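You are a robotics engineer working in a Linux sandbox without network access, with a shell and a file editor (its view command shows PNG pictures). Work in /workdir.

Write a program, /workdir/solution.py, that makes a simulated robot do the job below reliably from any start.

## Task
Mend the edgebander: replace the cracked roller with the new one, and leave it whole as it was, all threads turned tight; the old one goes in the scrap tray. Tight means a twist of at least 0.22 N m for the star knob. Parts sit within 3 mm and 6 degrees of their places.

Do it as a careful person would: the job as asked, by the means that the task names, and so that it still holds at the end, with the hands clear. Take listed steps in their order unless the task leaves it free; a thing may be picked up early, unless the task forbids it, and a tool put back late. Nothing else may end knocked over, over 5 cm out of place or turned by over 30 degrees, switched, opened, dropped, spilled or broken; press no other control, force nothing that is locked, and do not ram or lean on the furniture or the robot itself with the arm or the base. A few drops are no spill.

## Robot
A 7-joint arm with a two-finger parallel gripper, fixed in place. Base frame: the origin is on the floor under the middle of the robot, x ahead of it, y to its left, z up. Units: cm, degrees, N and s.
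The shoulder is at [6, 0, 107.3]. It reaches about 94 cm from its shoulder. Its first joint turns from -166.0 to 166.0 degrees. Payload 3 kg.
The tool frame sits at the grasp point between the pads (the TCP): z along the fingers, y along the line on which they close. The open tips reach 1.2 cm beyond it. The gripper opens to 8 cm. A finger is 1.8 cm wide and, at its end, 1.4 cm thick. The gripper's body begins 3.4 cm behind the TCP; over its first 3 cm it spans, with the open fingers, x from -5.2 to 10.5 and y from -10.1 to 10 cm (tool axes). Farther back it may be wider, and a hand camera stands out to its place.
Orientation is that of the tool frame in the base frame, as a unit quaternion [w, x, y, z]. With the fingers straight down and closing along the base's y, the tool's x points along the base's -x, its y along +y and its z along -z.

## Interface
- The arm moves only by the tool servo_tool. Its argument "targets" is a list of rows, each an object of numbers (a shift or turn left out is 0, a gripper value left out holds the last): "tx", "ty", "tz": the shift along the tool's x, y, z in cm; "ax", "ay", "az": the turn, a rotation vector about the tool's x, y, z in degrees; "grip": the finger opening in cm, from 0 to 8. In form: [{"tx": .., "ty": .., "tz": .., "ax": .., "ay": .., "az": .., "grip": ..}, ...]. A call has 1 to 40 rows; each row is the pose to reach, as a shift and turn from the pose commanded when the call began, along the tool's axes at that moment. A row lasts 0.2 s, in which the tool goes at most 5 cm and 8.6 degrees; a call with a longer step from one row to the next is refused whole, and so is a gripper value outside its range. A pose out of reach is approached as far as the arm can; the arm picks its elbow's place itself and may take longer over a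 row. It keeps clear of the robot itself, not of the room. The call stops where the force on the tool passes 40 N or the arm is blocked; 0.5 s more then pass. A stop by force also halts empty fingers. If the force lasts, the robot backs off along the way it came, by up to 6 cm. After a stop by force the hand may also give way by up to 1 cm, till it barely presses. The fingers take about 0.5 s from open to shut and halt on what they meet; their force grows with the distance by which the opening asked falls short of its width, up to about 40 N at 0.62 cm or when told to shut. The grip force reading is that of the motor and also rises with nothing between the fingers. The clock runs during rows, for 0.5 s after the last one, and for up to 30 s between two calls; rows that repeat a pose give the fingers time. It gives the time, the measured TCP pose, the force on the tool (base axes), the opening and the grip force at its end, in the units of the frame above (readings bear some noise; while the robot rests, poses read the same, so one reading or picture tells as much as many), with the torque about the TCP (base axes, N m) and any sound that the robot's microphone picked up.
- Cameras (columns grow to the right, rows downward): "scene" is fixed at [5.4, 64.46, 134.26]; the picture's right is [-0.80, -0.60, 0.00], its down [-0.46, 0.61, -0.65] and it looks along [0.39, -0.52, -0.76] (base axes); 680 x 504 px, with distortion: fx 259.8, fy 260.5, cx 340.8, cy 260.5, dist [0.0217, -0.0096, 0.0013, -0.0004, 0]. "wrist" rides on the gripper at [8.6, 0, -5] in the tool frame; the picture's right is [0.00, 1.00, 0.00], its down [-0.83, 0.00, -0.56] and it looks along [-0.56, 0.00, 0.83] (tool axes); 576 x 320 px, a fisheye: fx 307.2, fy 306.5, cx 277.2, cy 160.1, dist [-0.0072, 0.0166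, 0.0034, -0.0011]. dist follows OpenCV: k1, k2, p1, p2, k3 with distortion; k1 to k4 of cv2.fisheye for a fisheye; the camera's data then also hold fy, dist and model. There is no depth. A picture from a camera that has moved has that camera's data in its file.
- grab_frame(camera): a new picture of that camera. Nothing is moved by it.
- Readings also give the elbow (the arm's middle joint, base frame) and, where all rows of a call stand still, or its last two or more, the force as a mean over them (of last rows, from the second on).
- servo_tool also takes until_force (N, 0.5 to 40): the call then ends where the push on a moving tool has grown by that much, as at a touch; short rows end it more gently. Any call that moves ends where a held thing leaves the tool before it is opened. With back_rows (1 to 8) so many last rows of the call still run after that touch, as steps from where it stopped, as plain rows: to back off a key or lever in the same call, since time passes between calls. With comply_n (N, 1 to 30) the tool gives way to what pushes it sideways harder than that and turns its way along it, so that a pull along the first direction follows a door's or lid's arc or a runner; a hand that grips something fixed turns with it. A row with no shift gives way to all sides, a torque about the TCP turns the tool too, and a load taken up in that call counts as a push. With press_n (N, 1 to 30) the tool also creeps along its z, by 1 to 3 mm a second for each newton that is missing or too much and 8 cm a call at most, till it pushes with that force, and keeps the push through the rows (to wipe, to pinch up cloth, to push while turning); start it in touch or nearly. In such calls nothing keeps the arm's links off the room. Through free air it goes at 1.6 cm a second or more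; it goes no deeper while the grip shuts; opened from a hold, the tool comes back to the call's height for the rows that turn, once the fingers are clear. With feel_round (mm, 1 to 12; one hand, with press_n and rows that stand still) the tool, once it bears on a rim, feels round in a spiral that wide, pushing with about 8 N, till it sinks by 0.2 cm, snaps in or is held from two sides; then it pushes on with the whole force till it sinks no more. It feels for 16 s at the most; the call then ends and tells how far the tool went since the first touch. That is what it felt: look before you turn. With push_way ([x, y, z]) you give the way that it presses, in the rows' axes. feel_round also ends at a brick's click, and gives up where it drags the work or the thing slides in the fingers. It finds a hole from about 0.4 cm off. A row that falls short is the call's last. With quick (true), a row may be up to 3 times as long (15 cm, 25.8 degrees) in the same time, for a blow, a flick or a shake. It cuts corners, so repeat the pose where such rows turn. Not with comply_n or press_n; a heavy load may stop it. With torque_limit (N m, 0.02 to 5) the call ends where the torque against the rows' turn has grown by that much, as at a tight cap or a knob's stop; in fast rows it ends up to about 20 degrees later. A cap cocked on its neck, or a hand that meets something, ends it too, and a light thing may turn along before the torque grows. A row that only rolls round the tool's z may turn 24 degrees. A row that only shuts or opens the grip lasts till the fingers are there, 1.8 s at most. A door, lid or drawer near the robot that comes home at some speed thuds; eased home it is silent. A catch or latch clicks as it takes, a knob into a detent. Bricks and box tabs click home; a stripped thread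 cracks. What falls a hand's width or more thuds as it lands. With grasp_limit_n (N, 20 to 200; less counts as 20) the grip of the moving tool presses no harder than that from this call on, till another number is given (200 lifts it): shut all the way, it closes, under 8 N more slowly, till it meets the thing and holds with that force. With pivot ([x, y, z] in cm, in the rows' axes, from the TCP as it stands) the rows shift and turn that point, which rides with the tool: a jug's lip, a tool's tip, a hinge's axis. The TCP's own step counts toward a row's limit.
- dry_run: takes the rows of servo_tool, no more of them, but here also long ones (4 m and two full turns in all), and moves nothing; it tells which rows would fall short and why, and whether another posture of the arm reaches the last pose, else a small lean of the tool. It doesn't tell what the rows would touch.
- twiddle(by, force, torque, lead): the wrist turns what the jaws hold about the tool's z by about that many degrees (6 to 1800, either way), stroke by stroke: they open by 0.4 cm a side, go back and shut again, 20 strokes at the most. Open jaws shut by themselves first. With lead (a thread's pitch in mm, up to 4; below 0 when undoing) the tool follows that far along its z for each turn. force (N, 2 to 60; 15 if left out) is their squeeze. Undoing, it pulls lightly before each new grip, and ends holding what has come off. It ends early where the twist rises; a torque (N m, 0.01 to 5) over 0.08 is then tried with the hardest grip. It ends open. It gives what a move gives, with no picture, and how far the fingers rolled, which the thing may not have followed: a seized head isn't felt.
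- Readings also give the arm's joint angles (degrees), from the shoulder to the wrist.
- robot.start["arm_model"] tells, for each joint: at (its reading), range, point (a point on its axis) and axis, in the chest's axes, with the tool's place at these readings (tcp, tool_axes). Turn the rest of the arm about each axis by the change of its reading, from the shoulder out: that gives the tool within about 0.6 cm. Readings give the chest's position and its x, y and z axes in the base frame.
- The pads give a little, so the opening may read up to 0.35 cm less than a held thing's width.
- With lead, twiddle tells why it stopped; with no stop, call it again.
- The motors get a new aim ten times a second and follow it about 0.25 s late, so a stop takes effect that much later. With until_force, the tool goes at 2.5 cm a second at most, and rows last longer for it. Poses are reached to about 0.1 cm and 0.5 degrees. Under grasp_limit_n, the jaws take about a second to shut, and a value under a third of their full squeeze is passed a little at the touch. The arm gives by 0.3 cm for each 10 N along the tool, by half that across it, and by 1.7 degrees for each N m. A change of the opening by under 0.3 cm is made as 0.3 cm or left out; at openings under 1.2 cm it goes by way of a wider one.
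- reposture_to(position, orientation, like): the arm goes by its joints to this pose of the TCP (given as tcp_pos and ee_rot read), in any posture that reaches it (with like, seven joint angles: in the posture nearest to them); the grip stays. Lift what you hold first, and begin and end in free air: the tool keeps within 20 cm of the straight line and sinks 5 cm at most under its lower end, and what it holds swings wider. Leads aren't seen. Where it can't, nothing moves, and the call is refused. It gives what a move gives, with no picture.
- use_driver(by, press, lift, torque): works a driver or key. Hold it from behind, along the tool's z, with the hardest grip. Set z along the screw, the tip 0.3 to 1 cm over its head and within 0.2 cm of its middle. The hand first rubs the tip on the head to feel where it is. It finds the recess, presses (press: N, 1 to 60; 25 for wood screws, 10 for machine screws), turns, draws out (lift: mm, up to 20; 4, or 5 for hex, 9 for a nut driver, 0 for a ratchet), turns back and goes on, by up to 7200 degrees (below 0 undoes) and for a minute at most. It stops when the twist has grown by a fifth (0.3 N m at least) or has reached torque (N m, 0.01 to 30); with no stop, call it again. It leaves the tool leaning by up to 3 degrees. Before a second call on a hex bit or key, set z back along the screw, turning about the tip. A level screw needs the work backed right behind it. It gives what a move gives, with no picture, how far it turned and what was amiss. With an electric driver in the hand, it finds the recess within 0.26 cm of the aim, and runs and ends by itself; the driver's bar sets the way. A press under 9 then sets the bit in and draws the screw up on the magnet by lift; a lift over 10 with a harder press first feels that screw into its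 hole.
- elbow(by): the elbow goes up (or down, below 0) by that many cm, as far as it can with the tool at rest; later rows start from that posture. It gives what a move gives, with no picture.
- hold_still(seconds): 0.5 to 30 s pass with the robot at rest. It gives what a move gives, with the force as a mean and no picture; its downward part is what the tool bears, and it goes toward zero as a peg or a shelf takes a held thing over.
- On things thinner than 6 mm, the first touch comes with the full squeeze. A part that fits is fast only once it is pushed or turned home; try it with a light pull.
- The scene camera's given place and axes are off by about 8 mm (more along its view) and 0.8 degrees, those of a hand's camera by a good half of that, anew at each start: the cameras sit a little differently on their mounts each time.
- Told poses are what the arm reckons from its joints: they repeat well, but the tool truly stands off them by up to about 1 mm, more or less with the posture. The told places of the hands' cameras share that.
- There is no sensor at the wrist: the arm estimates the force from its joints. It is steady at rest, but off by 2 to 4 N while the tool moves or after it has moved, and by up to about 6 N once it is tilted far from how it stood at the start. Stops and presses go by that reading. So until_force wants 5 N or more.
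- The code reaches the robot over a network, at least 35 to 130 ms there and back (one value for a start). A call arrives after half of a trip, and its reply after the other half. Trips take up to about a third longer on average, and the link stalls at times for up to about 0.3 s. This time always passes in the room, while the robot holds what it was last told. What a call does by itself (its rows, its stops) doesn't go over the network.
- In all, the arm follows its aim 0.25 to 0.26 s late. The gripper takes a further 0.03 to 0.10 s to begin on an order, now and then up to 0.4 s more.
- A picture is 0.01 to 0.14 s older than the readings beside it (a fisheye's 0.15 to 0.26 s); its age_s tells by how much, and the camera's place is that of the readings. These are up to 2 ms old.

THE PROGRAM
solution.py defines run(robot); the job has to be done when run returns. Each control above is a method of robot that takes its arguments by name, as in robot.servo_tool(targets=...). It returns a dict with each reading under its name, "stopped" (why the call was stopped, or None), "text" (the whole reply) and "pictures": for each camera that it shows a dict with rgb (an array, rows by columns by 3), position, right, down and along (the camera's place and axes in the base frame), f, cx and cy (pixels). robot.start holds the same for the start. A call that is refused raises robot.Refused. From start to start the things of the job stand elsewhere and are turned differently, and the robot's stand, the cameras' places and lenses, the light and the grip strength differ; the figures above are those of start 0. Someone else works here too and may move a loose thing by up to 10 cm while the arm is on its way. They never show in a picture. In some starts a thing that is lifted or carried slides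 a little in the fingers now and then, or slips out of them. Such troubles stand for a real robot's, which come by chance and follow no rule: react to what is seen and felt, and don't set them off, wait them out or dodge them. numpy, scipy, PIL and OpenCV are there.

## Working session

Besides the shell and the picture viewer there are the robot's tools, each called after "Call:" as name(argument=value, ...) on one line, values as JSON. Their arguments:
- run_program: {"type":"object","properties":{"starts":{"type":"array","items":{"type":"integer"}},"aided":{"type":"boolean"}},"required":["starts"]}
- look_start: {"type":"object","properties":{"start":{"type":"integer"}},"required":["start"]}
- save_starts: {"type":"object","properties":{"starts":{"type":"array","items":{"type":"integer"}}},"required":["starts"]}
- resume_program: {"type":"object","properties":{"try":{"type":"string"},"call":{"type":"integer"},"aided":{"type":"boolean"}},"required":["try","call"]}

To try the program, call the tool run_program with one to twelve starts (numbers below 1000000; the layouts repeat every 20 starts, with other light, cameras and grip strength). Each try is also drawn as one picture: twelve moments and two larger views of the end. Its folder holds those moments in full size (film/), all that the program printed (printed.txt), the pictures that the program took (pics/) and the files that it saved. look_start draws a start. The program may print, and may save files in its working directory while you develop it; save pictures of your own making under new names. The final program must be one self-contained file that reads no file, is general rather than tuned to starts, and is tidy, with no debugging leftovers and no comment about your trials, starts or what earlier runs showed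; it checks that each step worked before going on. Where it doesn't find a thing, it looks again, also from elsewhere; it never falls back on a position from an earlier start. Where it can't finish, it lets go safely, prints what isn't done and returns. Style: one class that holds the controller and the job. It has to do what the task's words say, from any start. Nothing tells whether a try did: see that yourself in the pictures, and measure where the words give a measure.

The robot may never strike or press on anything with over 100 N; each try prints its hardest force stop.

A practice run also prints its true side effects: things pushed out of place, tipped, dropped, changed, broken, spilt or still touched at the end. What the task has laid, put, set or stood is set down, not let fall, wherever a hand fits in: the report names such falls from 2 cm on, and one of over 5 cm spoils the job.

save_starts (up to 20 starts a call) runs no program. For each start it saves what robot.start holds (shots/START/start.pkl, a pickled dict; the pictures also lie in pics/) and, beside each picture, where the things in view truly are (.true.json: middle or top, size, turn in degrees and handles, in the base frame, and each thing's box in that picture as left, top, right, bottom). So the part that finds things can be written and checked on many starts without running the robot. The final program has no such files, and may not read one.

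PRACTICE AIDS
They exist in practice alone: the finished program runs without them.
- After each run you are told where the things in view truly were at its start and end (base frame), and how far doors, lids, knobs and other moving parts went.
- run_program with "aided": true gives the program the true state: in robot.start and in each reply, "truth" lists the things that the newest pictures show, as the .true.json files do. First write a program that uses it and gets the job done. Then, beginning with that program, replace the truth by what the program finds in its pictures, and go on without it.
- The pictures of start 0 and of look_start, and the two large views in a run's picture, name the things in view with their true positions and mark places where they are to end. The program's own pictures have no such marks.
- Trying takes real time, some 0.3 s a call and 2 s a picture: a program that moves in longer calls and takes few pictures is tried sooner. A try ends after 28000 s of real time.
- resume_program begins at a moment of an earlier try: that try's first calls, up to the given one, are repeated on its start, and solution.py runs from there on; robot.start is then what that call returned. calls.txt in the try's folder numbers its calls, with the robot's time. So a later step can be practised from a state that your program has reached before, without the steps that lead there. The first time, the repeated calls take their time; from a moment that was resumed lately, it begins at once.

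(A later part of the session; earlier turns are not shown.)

View /workdir/pics/scenes0.png

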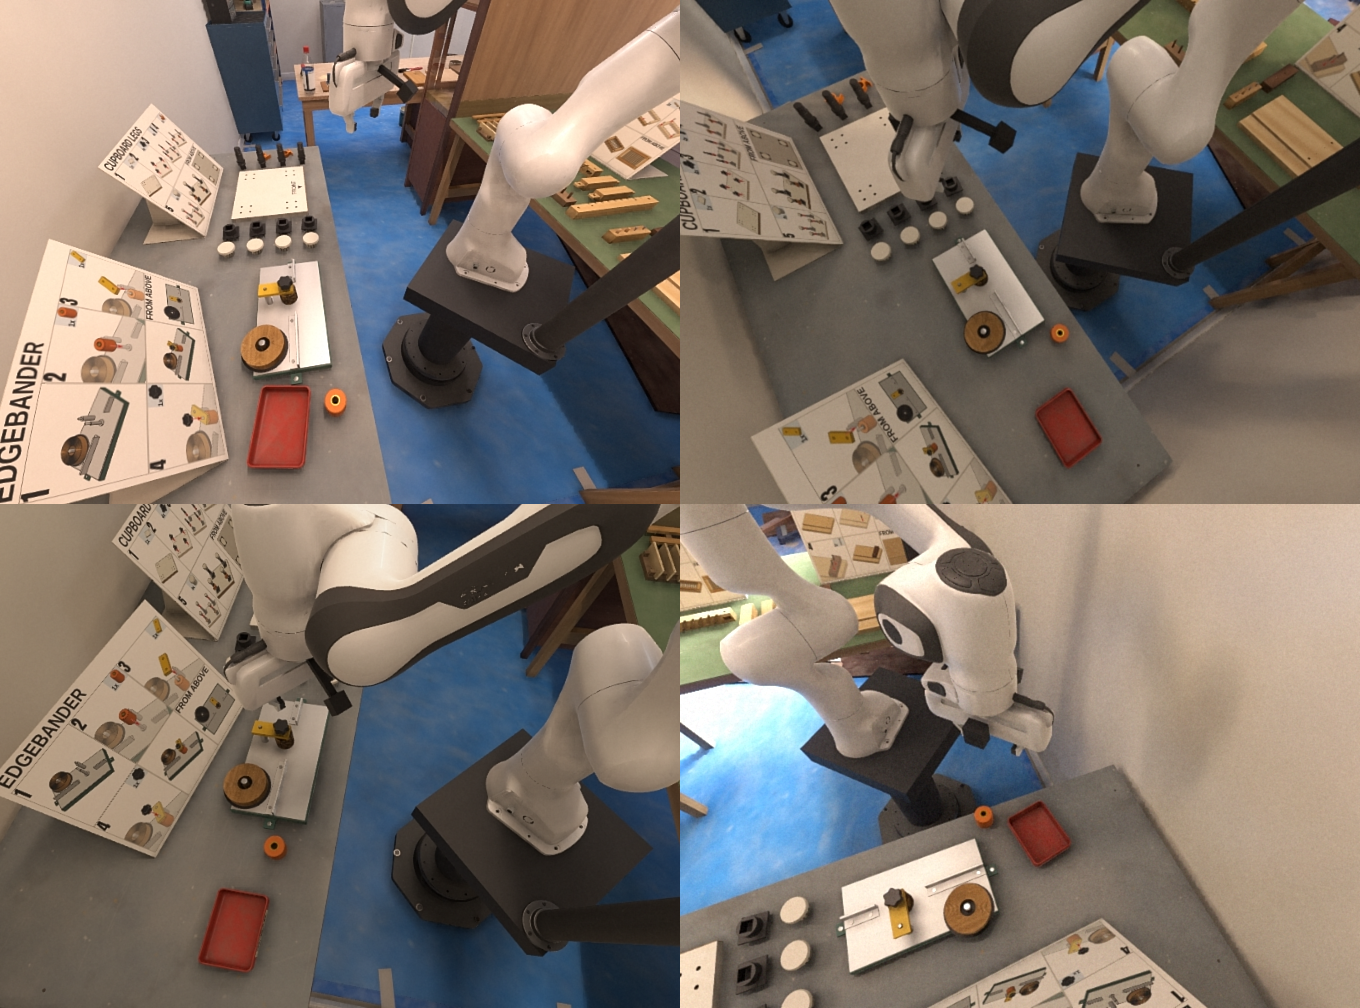

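View /workdir/pics/scenes1.png

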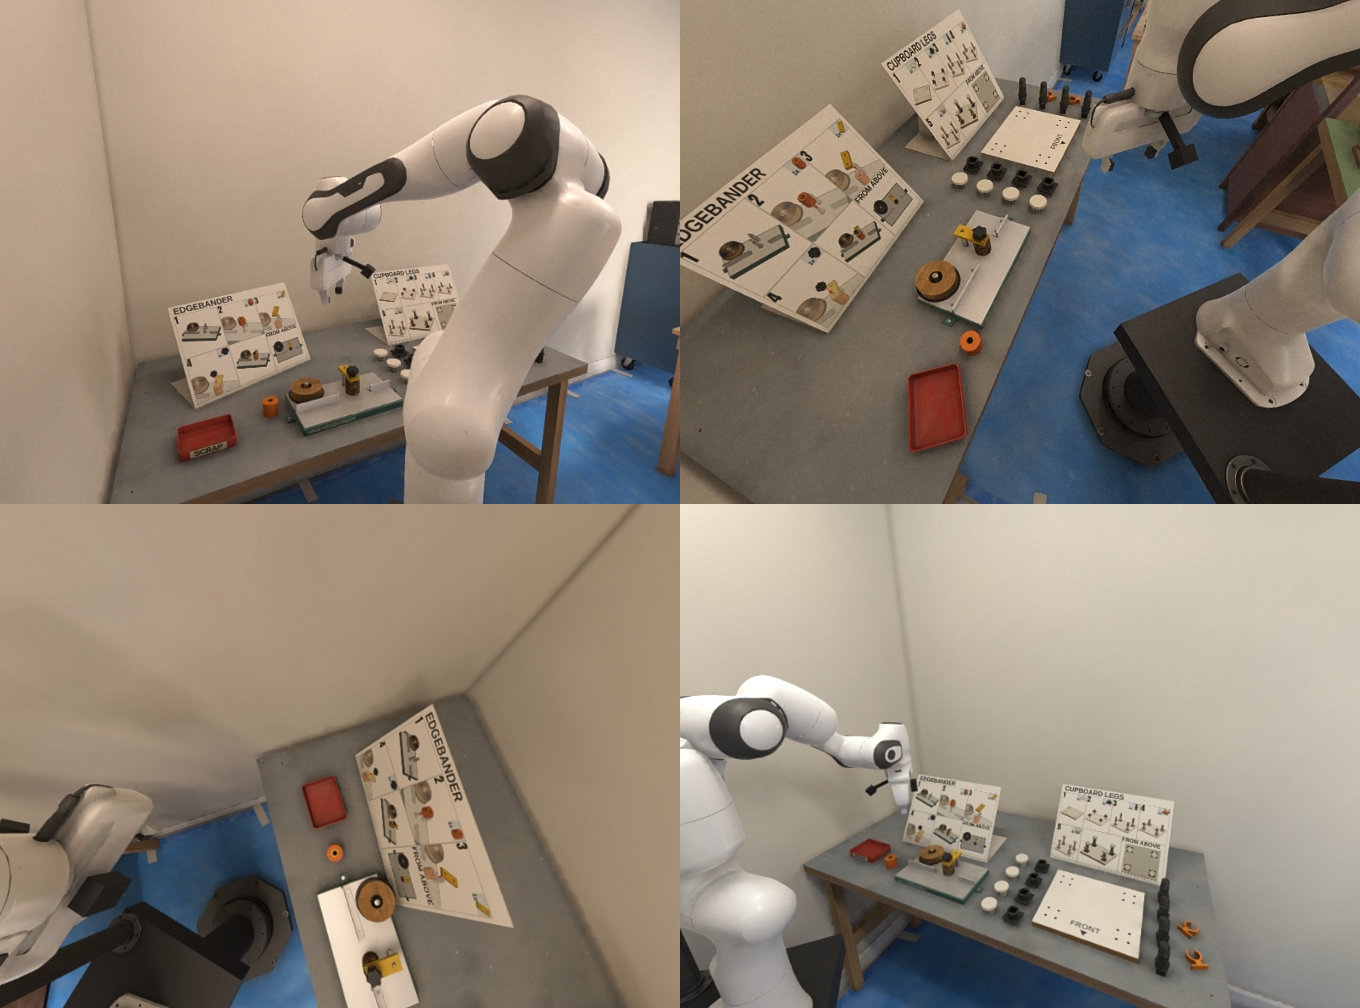

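View /workdir/pics/scenes2.png

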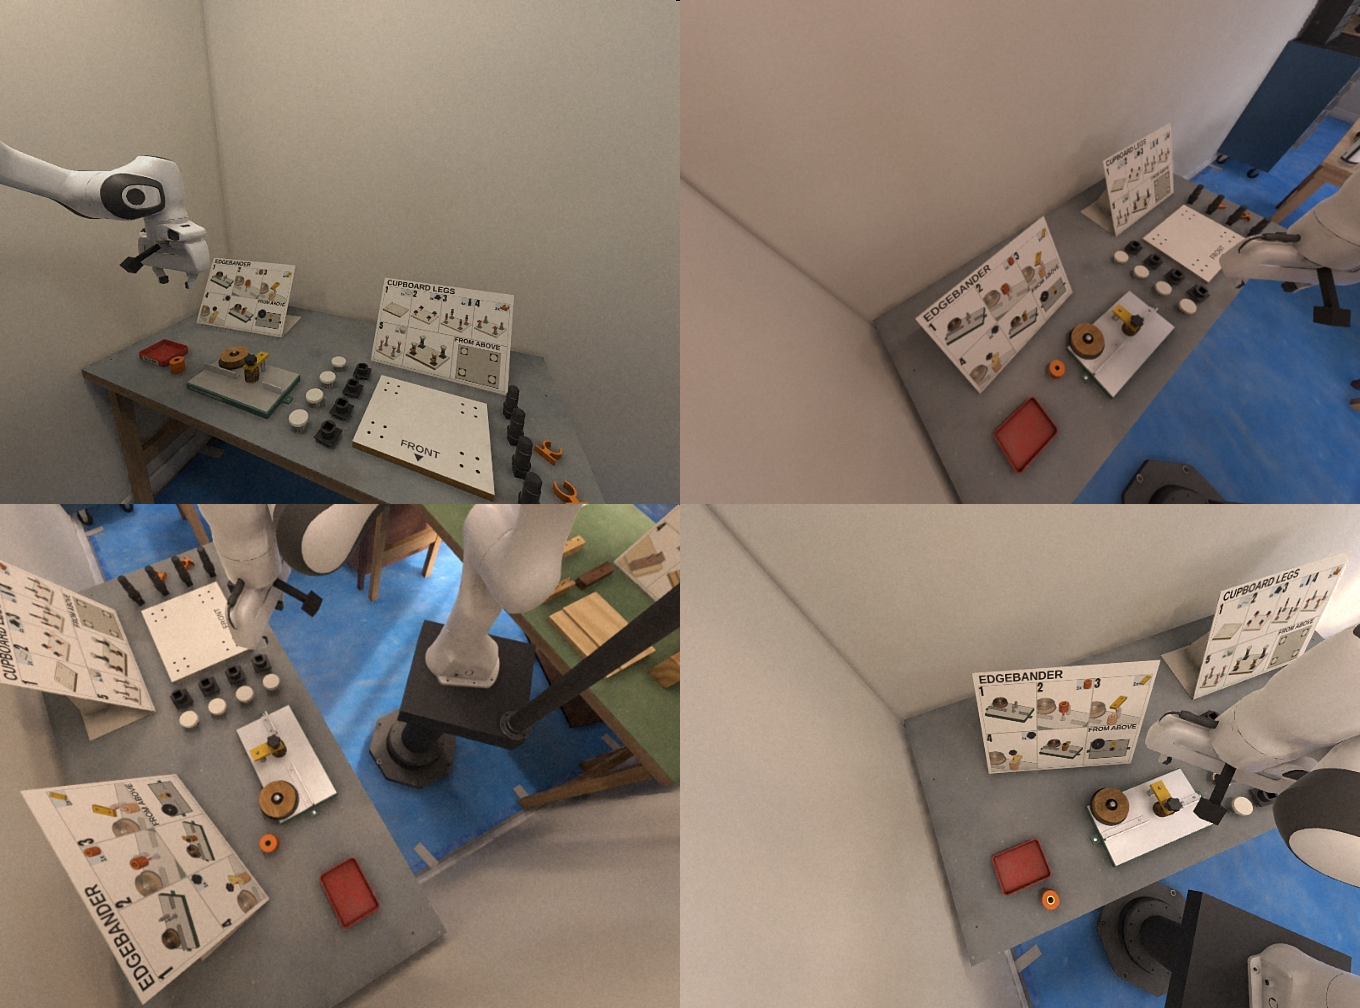

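View /workdir/pics/scenes3.png

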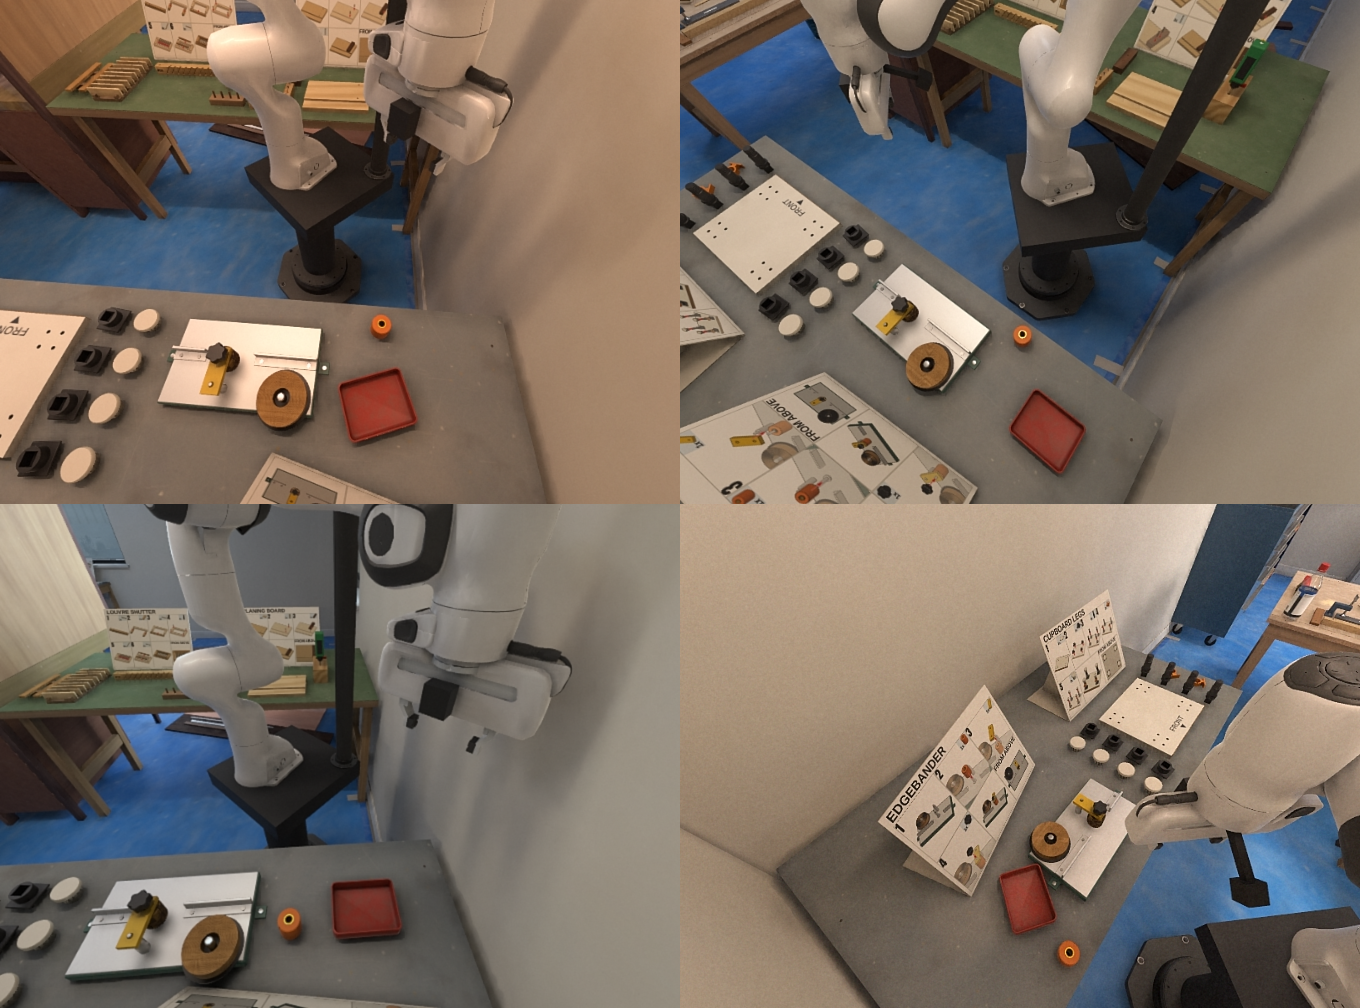

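View /workdir/pics/scenes4.png

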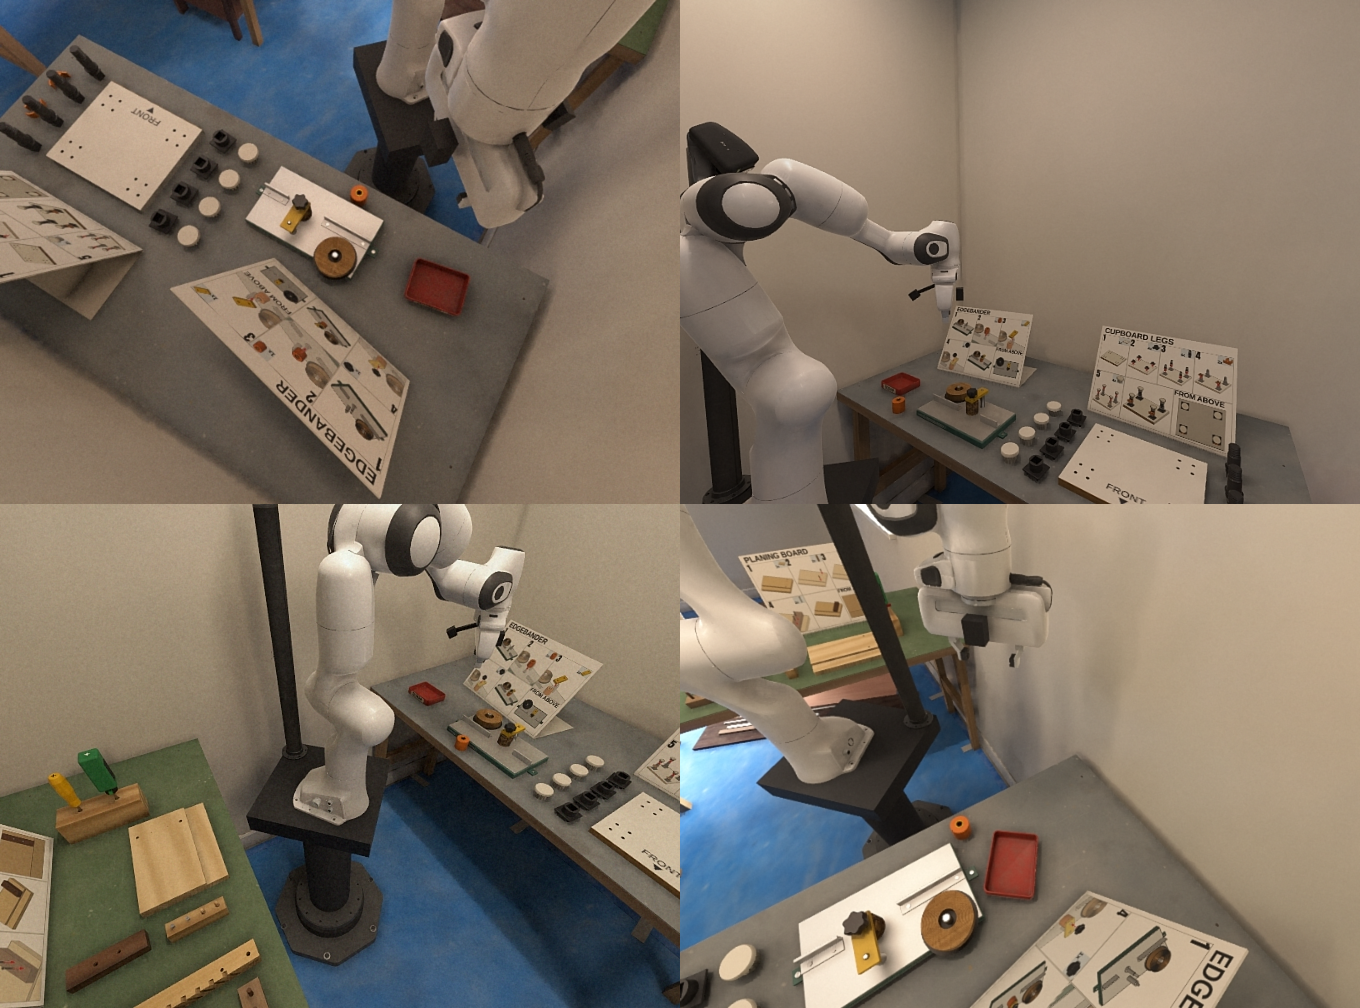

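View /workdir/pics/wrists.png

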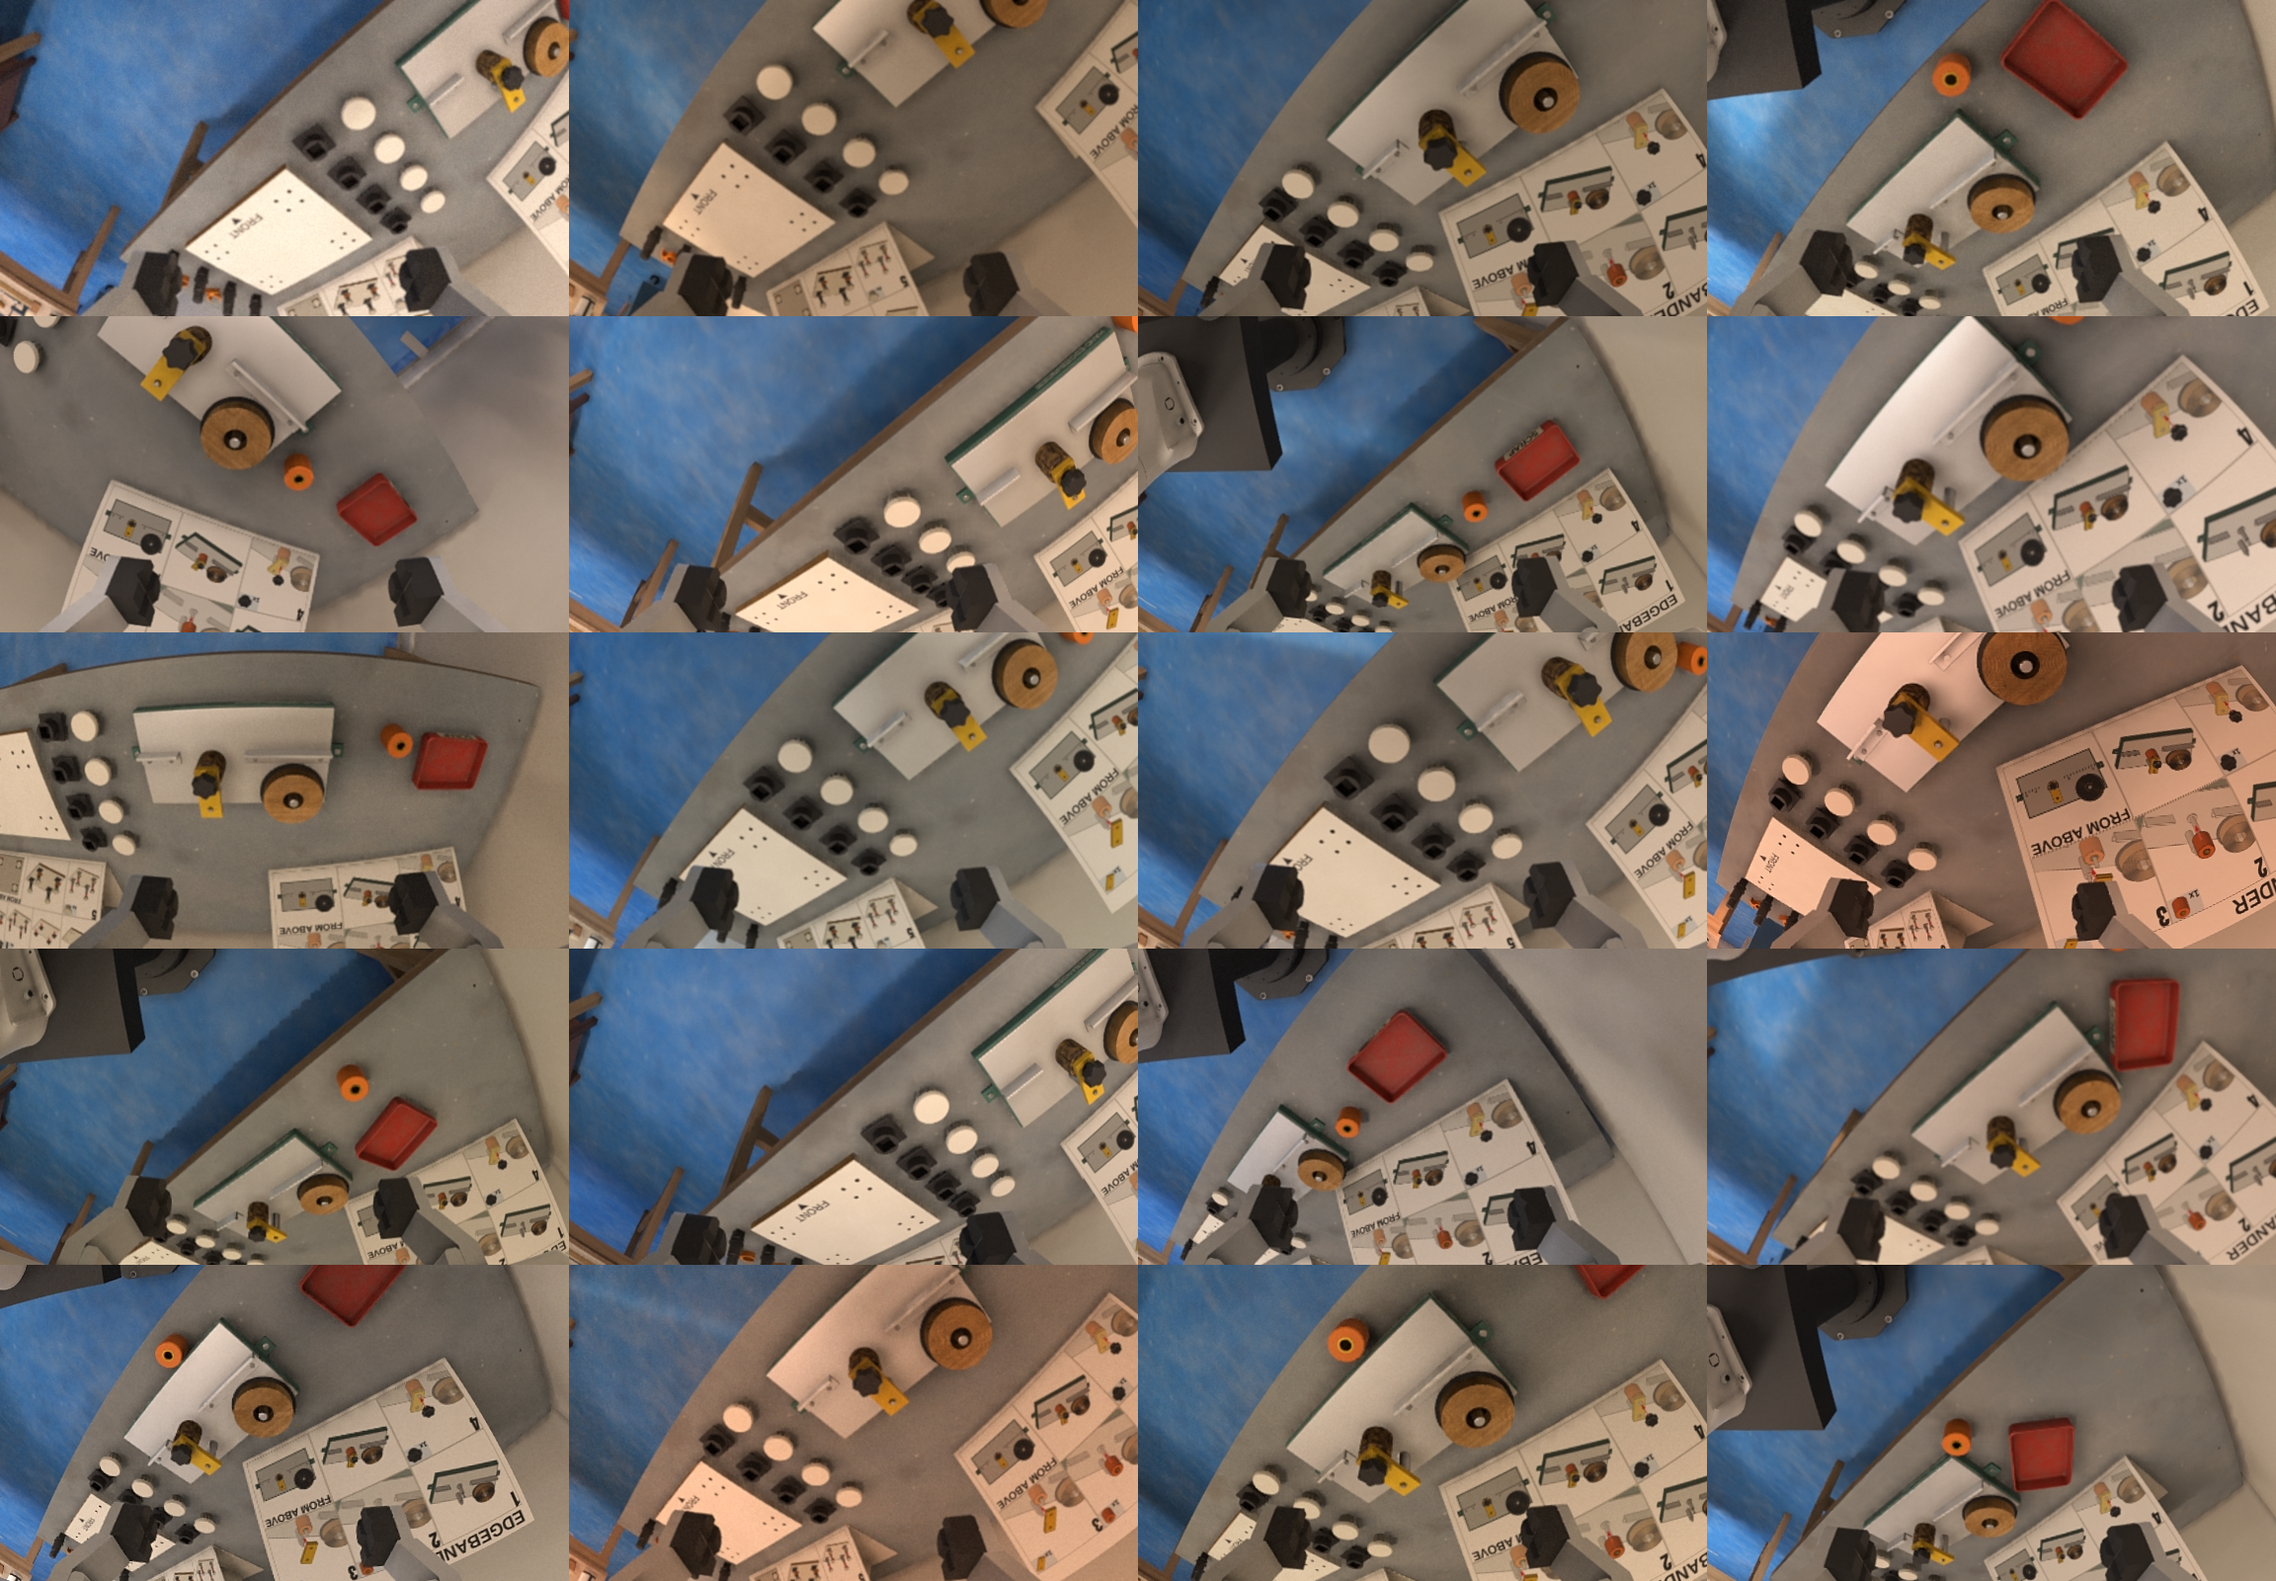

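```bash
mkdir -p /workdir/dev; cd /workdir; cat > dev/base.py <<'EOF'
import numpy as np, cv2, pickle
from scipy.spatial.transform import Rotation as Rot

def quat_R(q):
    return Rot.from_quat([q[1], q[2], q[3], q[0]]).as_matrix()
def down(yaw, pitch=0):
    return (Rot.from_euler('z', yaw, degrees=True) * Rot.from_euler('y', 180 + pitch, degrees=True)).as_matrix()

class Arm:
    def __init__(s, robot):
        s.r = robot
        s.last = robot.start
        s.p = np.array(robot.start['tcp_pos'], float)
        s.R = quat_R(robot.start['ee_rot'])
        s.n = 0
    def sync(s):
        s.p = np.array(s.last['tcp_pos'], float); s.R = quat_R(s.last['ee_rot'])
    def log(s, tag):
        o = s.last
        print(tag, 't', o['time_s'], o['tcp_pos'], o['ee_rot'], 'F', o['ft_force'], 'T', o['ft_torque'], 'open', o['opening'], o['finger_force'], 'stop', o['stopped'], 'q', o.get('joint angles'))
    def go(s, p=None, R=None, grip=None, step=3.0, astep=8.0, hold=0, **kw):
        p = s.p if p is None else np.array(p, float)
        R = s.R if R is None else R
        while True:
            d = s.R.T @ (p - s.p)
            rv = np.degrees(Rot.from_matrix(s.R.T @ R).as_rotvec())
            n = max(1, int(np.ceil(max(np.linalg.norm(d) / step, np.linalg.norm(rv) / astep))))
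            m = min(n, 40 - hold)
            rows = []
            for i in list(range(1, m + 1)) + [m] * hold:
                f = i / n
                row = dict(zip(('tx', 'ty', 'tz', 'ax', 'ay', 'az'), map(float, [*(d * f), *(rv * f)])))
                if grip is not None: row['grip'] = grip
                rows.append(row)
            s.last = s.r.servo_tool(targets=rows, **kw)
            s.p = s.p + s.R @ (d * m / n); s.R = s.R @ Rot.from_rotvec(np.radians(rv * m / n)).as_matrix()
            if s.last['stopped']:
                s.sync(); break
            if m == n: break
        return s.last
    def shot(s, name, cam='wrist'):
        o = s.r.grab_frame(camera=cam)
        pic = o['pictures'][cam]
        pickle.dump(dict(pic=pic, tcp=s.last['tcp_pos'], rot=s.last['ee_rot'], truth=o.get('truth')), open(f'{name}.pkl', 'wb'))
        cv2.imwrite(f'{name}.png', pic['rgb'][:, :, ::-1])
        return pic
    def truth(s, name, o=None):
        t = (o or s.r.start)['truth']
        if isinstance(t, dict): t = t.get('things', t)
        return [x for x in t if x['name'] == name][0]
EOF
cat dev/base.py > solution.py; cat >> solution.py <<'EOF'

def run(robot):
    a = Arm(robot)
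    print(robot.start['truth'])
    k = np.array([45.7, 37.2, 83.2])
    a.go([k[0]-3, k[1]-3, 104], down(45)); a.log('a'); print(a.last['text']); print(a.last.keys(), a.last['pictures'].keys())
    a.shot('m0')
    a.go([k[0], k[1], 96], down(45)); a.log('a'); a.shot('m1')
    a.go([k[0], k[1], 90], down(45)); a.log('a'); a.shot('m2')
    a.go([k[0], k[1], 86.5], down(45)); a.log('a'); a.shot('m3')
    a.go([k[0], k[1], 90], down(45))
    a.go([k[0], k[1], 90], down(-45)); a.log('a'); a.shot('m4')
    a.go([k[0]+3, k[1]-3, 87], down(-45)); a.log('a'); a.shot('m5')
    a.go([k[0], k[1], 92], down(0))
    a.go([k[0], k[1], 90], down(135)); a.log('a'); a.shot('m6')
    a.go([k[0], k[1], 100], down(45))
    # leaflet
    L = np.array([59.2, 61.2, 87.3]); u = np.array([np.cos(np.radians(34)), np.sin(np.radians(34)), 0]); v = np.array([-u[1], u[0], 0])
    for i, (dv, dz) in enumerate([(-10, 12), (2, 12), (12, 12), (12, 5), (2, 5), (-10, 5)]):
        a.go(L - 17 * u + dv * v + [0, 0, dz], down(34, -20)); a.log('l'); a.shot(f'l{i}')
EOF
```

```text
(no output)
```

Call:
run_program(starts=[2], aided=true)

```text
start 2: the program ran to its end; ended at 29 s after 29 calls; force stops 0; side effects: none; picture: runs/003_start2/film.png
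truly, at the start (base frame, cm): roller middle [26.0, 51.9, 76.1], turned 153.0 degrees; bridge bar middle [47.4, 39.0, 81.6], turned -45.0 degrees; star knob middle [45.7, 37.2, 83.2], turned -45.0 degrees; cracked roller middle [45.7, 37.2, 78.9], turned -45.0 degrees; scrap top [17.7, 65.8, 74.4], turned -45.0 degrees; screw foot middle [55.4, 17.5, 75.6], turned -45.0 degrees; screw foot middle [61.4, 23.5, 75.6], turned -45.0 degrees; edgebander leaflet middle [59.2, 61.2, 87.3], turned -56.0 degrees; screw foot middle [67.4, 29.5, 75.6], turned -45.0 degrees; leg socket middle [61.3, 11.5, 75.7], turned -51.0 degrees
truly, at the end (base frame, cm): roller middle [26.0, 51.9, 76.1], turned 153.0 degrees; bridge bar middle [47.4, 39.0, 81.6], turned -45.0 degrees; star knob middle [45.7, 37.2, 83.2], turned -45.0 degrees; cracked roller middle [45.7, 37.2, 78.9], turned -45.0 degrees; scrap top [17.7, 65.8, 74.4], turned -45.0 degrees; edgebander leaflet middle [59.2, 61.2, 87.3], turned -56.0 degrees; screw foot middle [67.4, 29.5, 75.6], turned -45.0 degrees; screw foot middle [61.4, 23.5, 75.6], turned -45.0 degrees; screw foot middle [73.4, 35.5, 75.6], turned -45.0 degrees; screw foot middle [55.4, 17.5, 75.6], turned -45.0 degrees; leg socket middle [73.3, 23.5, 75.7], turned -43.0 degrees; leg socket middle [67.3, 17.5, 75.7], turned -47.0 degrees; leg socket middle [79.3, 29.6, 75.7], turned -39.0 degrees; scrap tray middle [17.7, 65.8, 75.4], turned -45.0 degrees
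130.2, -0.6, 55.6, -1.8]
elbow: [9.91, 3.2, 139.61]
joints allow a turn about the tool's z of: [120.0, -210.0]
chest position: [-0.0, -0.01, 107.32]
chest axes: [[1.0, 0.0, 0.0], [0.0, 1.0, 0.0001], [0.0, -0.0001, 1.0]]
dict_keys(['stopped', 'text', 'time_s', 'tcp_pos', 'ee_rot', 'ft_force', 'ft_torque', 'opening', 'finger_force', 'joint angles', 'elbow', "joints allow a turn about the tool's z of", 'chest position', 'chest axes', 'truth', 'pictures']) dict_keys([])
a t 3.3 [45.74, 37.22, 95.94] [0.0, -0.384, 0.924, 0.001] F [3.2, 0.7, 2.4] T [-0.06, 0.27, -0.05] open 8.0 0.1 stop None q [47.5, 7.7, -4.4, 126.6, 0.9, 45.8, -2.6]
a t 4.5 [45.67, 37.23, 90.04] [0.001, -0.384, 0.924, 0.001] F [1.1, 2.4, 1.5] T [-0.15, -0.06, 0.02] open 8.0 0.2 stop None q [47.0, 13.8, -3.8, 128.5, 1.6, 37.7, -3.0]
a t 5.6 [45.69, 37.18, 86.5] [0.0, -0.384, 0.924, 0.001] F [0.4, 0.6, 1.3] T [0.07, -0.01, 0.0] open 8.0 0.1 stop None q [46.5, 18.0, -3.3, 128.7, 2.0, 33.3, -3.4]
a t 9.7 [45.72, 37.22, 90.0] [0.002, 0.384, 0.923, 0.001] F [0.2, -0.3, 0.7] T [0.16, 0.03, -0.08] open 8.0 0.0 stop None q [59.4, 14.4, -16.2, 128.4, 6.3, 37.7, 83.9]
a t 10.8 [48.71, 34.2, 86.96] [0.0, 0.383, 0.924, 0.0] F [-1.4, 1.2, 0.6] T [-0.15, -0.18, -0.08] open 8.0 0.2 stop None q [55.2, 18.7, -16.1, 127.8, 9.1, 34.5, 77.3]
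a t 16.8 [45.75, 37.18, 90.0] [0.0, 0.924, -0.382, -0.002] F [0.1, -0.2, 1.4] T [0.0, 0.03, 0.03] open 8.0 0.0 stop None q [37.9, 14.0, 5.2, 128.2, -1.7, 37.9, -90.9]
l t 21.1 [50.71, 43.36, 99.3] [0.164, -0.288, 0.942, 0.049] F [-0.4, 1.1, 0.3] T [-0.06, -0.19, -0.07] open 8.0 0.1 stop None q [45.4, 10.6, -1.1, 123.7, -7.5, 26.5, 16.5]
l t 22.6 [44.03, 53.31, 99.25] [0.165, -0.288, 0.942, 0.049] F [1.8, 1.1, 0.1] T [-0.11, -0.06, 0.11] open 8.0 0.1 stop None q [57.3, 15.7, -2.2, 115.8, -12.9, 30.6, 31.3]
l t 24.2 [38.41, 61.6, 99.31] [0.165, -0.288, 0.942, 0.049] F [0.7, 3.0, 0.7] T [-0.33, 0.05, -0.07] open 8.0 0.1 stop None q [64.0, 22.5, -0.6, 104.9, -16.1, 36.3, 41.1]
l t 25.5 [38.41, 61.6, 92.29] [0.165, -0.289, 0.942, 0.051] F [0.0, 1.1, 1.7] T [-0.08, -0.04, 0.05] open 8.0 0.0 stop None q [64.5, 28.7, -1.7, 106.6, -18.4, 28.5, 43.9]
l t 27.0 [44.02, 53.35, 92.34] [0.165, -0.29, 0.941, 0.052] F [-0.9, 4.0, 1.3] T [-0.4, -0.12, -0.2] open 8.0 0.1 stop None q [55.9, 22.5, -1.4, 117.3, -16.6, 22.3, 34.8]
l t 28.6 [50.73, 43.44, 92.31] [0.164, -0.29, 0.941, 0.051] F [-1.6, 3.8, 0.0] T [-0.4, -0.39, -0.21] open 8.0 0.1 stop None q [43.1, 18.1, 0.7, 125.2, -11.1, 17.5, 19.4]
```

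```bash
cd /workdir; ls runs/003_start2 runs/003_start2/*/ | head -70; cat runs/003_start2/calls.txt | head; python3 -c "
import cv2, numpy as np
d='runs/003_start2/'
im=[cv2.imread(d+f'l{i}.png') for i in range(6)]
cv2.imwrite('pics/a.png',np.vstack([np.hstack(im[:3]),np.hstack(im[3:])])[::-1,::-1])
im=[cv2.resize(cv2.imread(d+f'm{i}.png'),None,fx=1.5,fy=1.5,interpolation=cv2.INTER_CUBIC) for i in range(1,7)]
cv2.imwrite('pics/b.png',np.vstack([np.hstack(im[:2]),np.hstack(im[2:4]),np.hstack(im[4:])]))
"
```

```text
runs/003_start2:
calls.txt
film
film.png
l0.pkl
l0.png
l1.pkl
l1.png
l2.pkl
l2.png
l3.pkl
l3.png
l4.pkl
l4.png
l5.pkl
l5.png
m0.pkl
m0.png
m1.pkl
m1.png
m2.pkl
m2.png
m3.pkl
m3.png
m4.pkl
m4.png
m5.pkl
m5.png
m6.pkl
m6.png
pics
printed.txt
solution.py

runs/003_start2/film/:
00_0s.png
01_6s.png
02_6s.png
03_11s.png
04_11s.png
05_17s.png
06_17s.png
07_23s.png
08_23s.png
09_29s.png
10_29s.png
11_29s.png

runs/003_start2/pics/:
000_scene.json
000_scene.png
000_wrist.json
000_wrist.png
002_wrist.json
002_wrist.png
004_wrist.json
004_wrist.png
006_wrist.json
006_wrist.png
009_wrist.json
009_wrist.png
012_wrist.json
012_wrist.png
015_wrist.json
015_wrist.png
019_wrist.json
019_wrist.png
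022_wrist.json
022_wrist.png
025_wrist.json
1 1.8 s servo_tool
2 1.9 s grab_frame
3 3.3 s servo_tool
4 3.4 s grab_frame
5 4.5 s servo_tool
6 4.6 s grab_frame
7 5.6 s servo_tool
8 5.7 s grab_frame
9 6.7 s servo_tool
10 9.7 s servo_tool
```

View /workdir/pics/a.png

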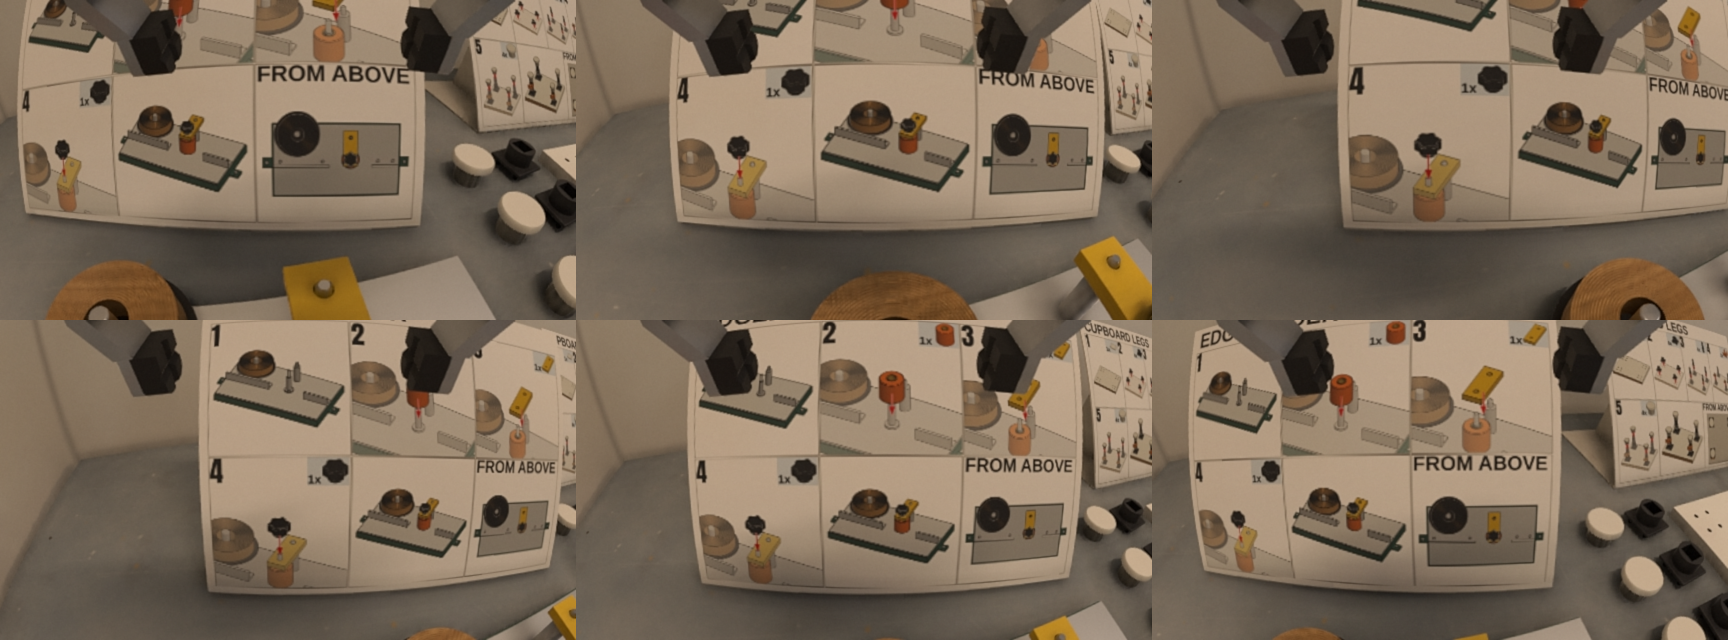

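View /workdir/pics/b.png

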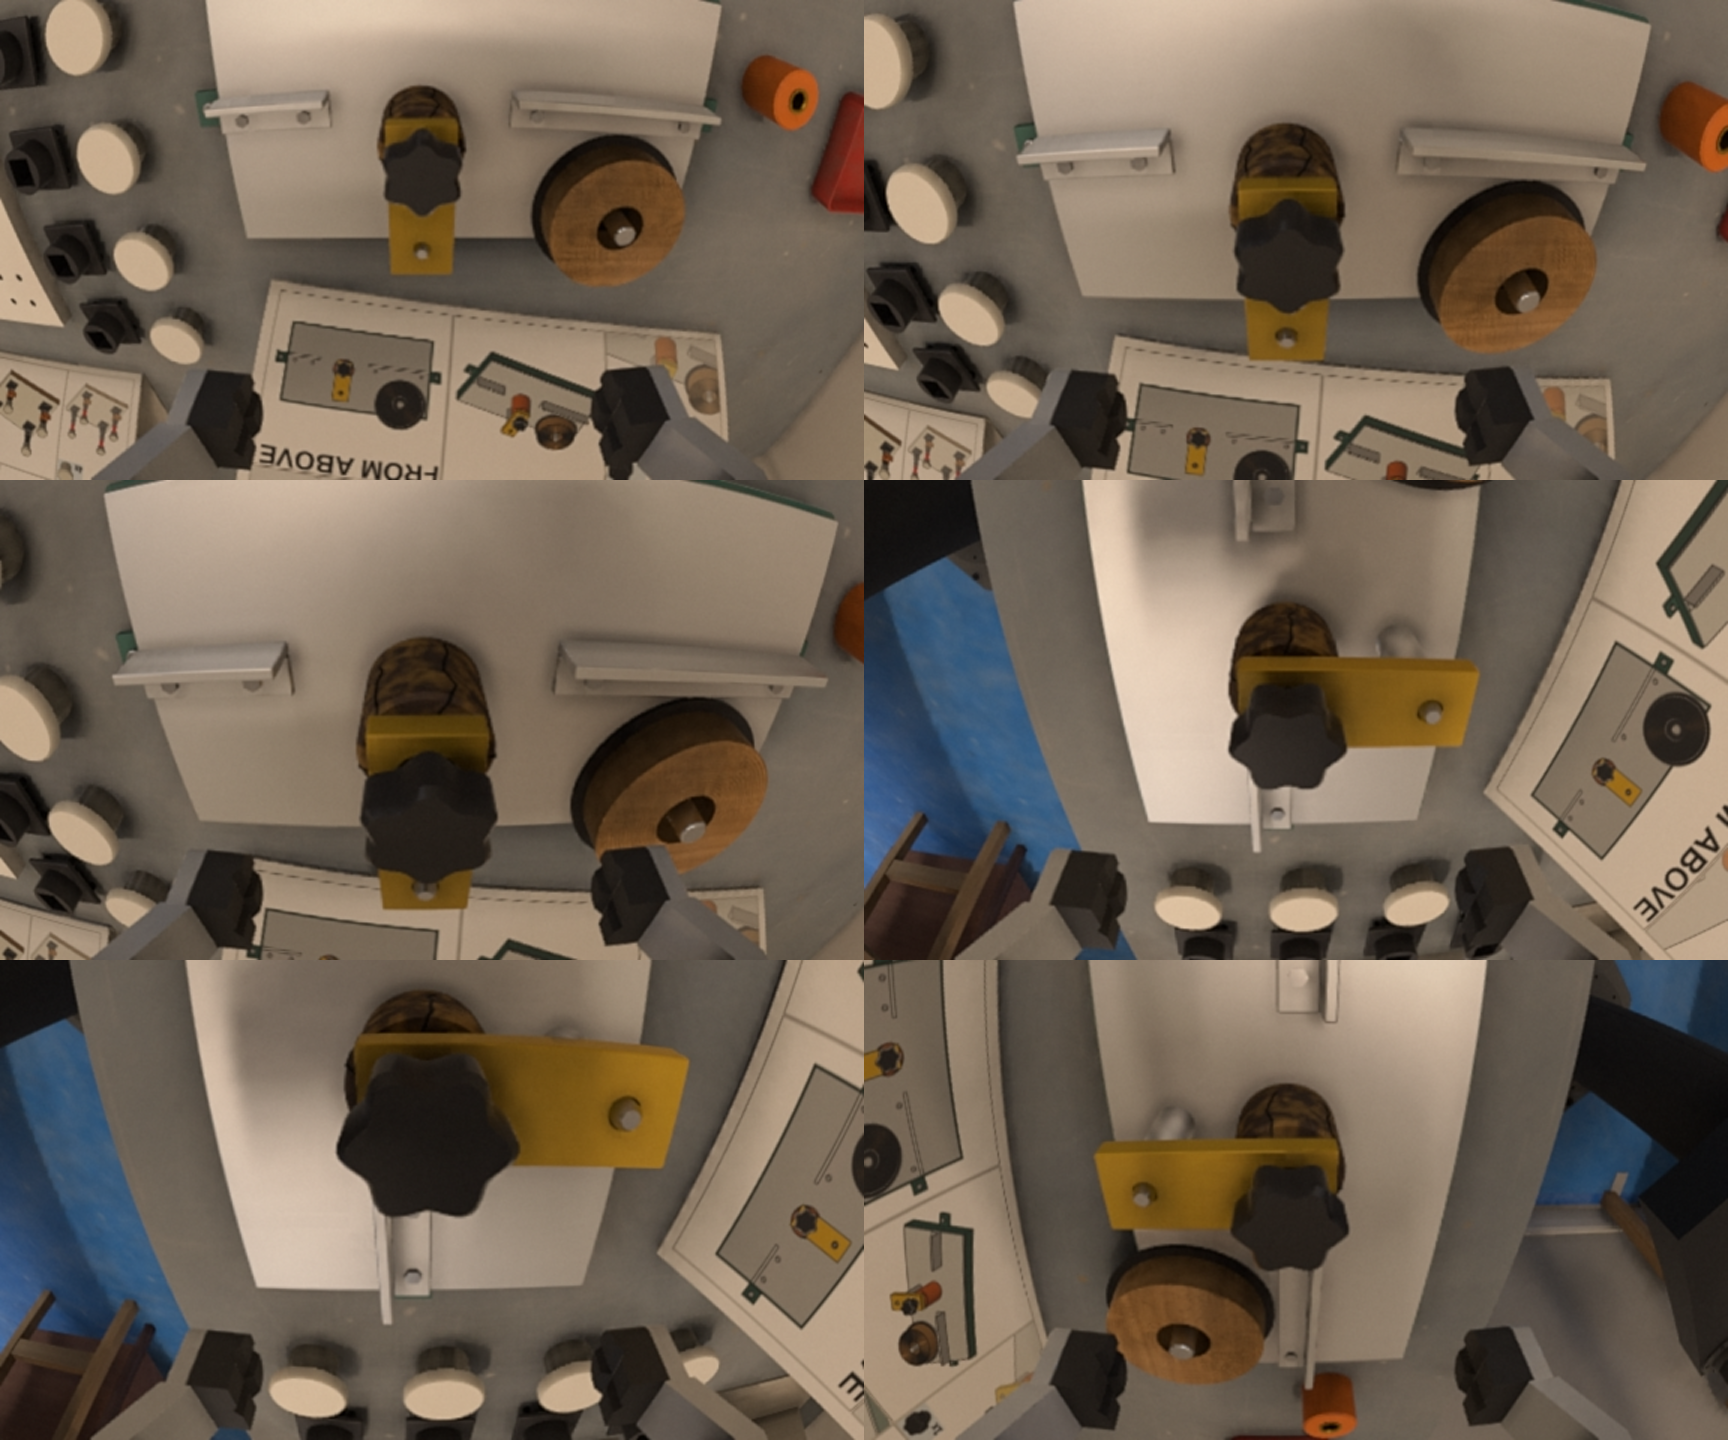

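```bash
cd /workdir; cat dev/base.py > solution.py; cat >> solution.py <<'EOF'

def run(robot):
    a = Arm(robot)
    k = np.array([45.69, 37.21, 83.2])
    a.go([k[0], k[1], 92], down(45)); a.log('a')
    a.go([k[0], k[1], 84.0], down(45), grip=5.5, step=2); a.log('a'); a.shot('k0')
    a.go(grip=0, hold=2); a.log('shut'); a.shot('k1')
    for i in range(6):
        a.last = robot.twiddle(by=-720, lead=-1.25, torque=0.8); a.sync()
        print(a.last['text'])
        o = robot.grab_frame(camera='wrist'); print([t for t in o['truth'] if t['name']=='star knob'])
        a.shot(f'k{i+2}')
        if a.last['finger_force'] > 5: break
EOF
```

```text
(no output)
```

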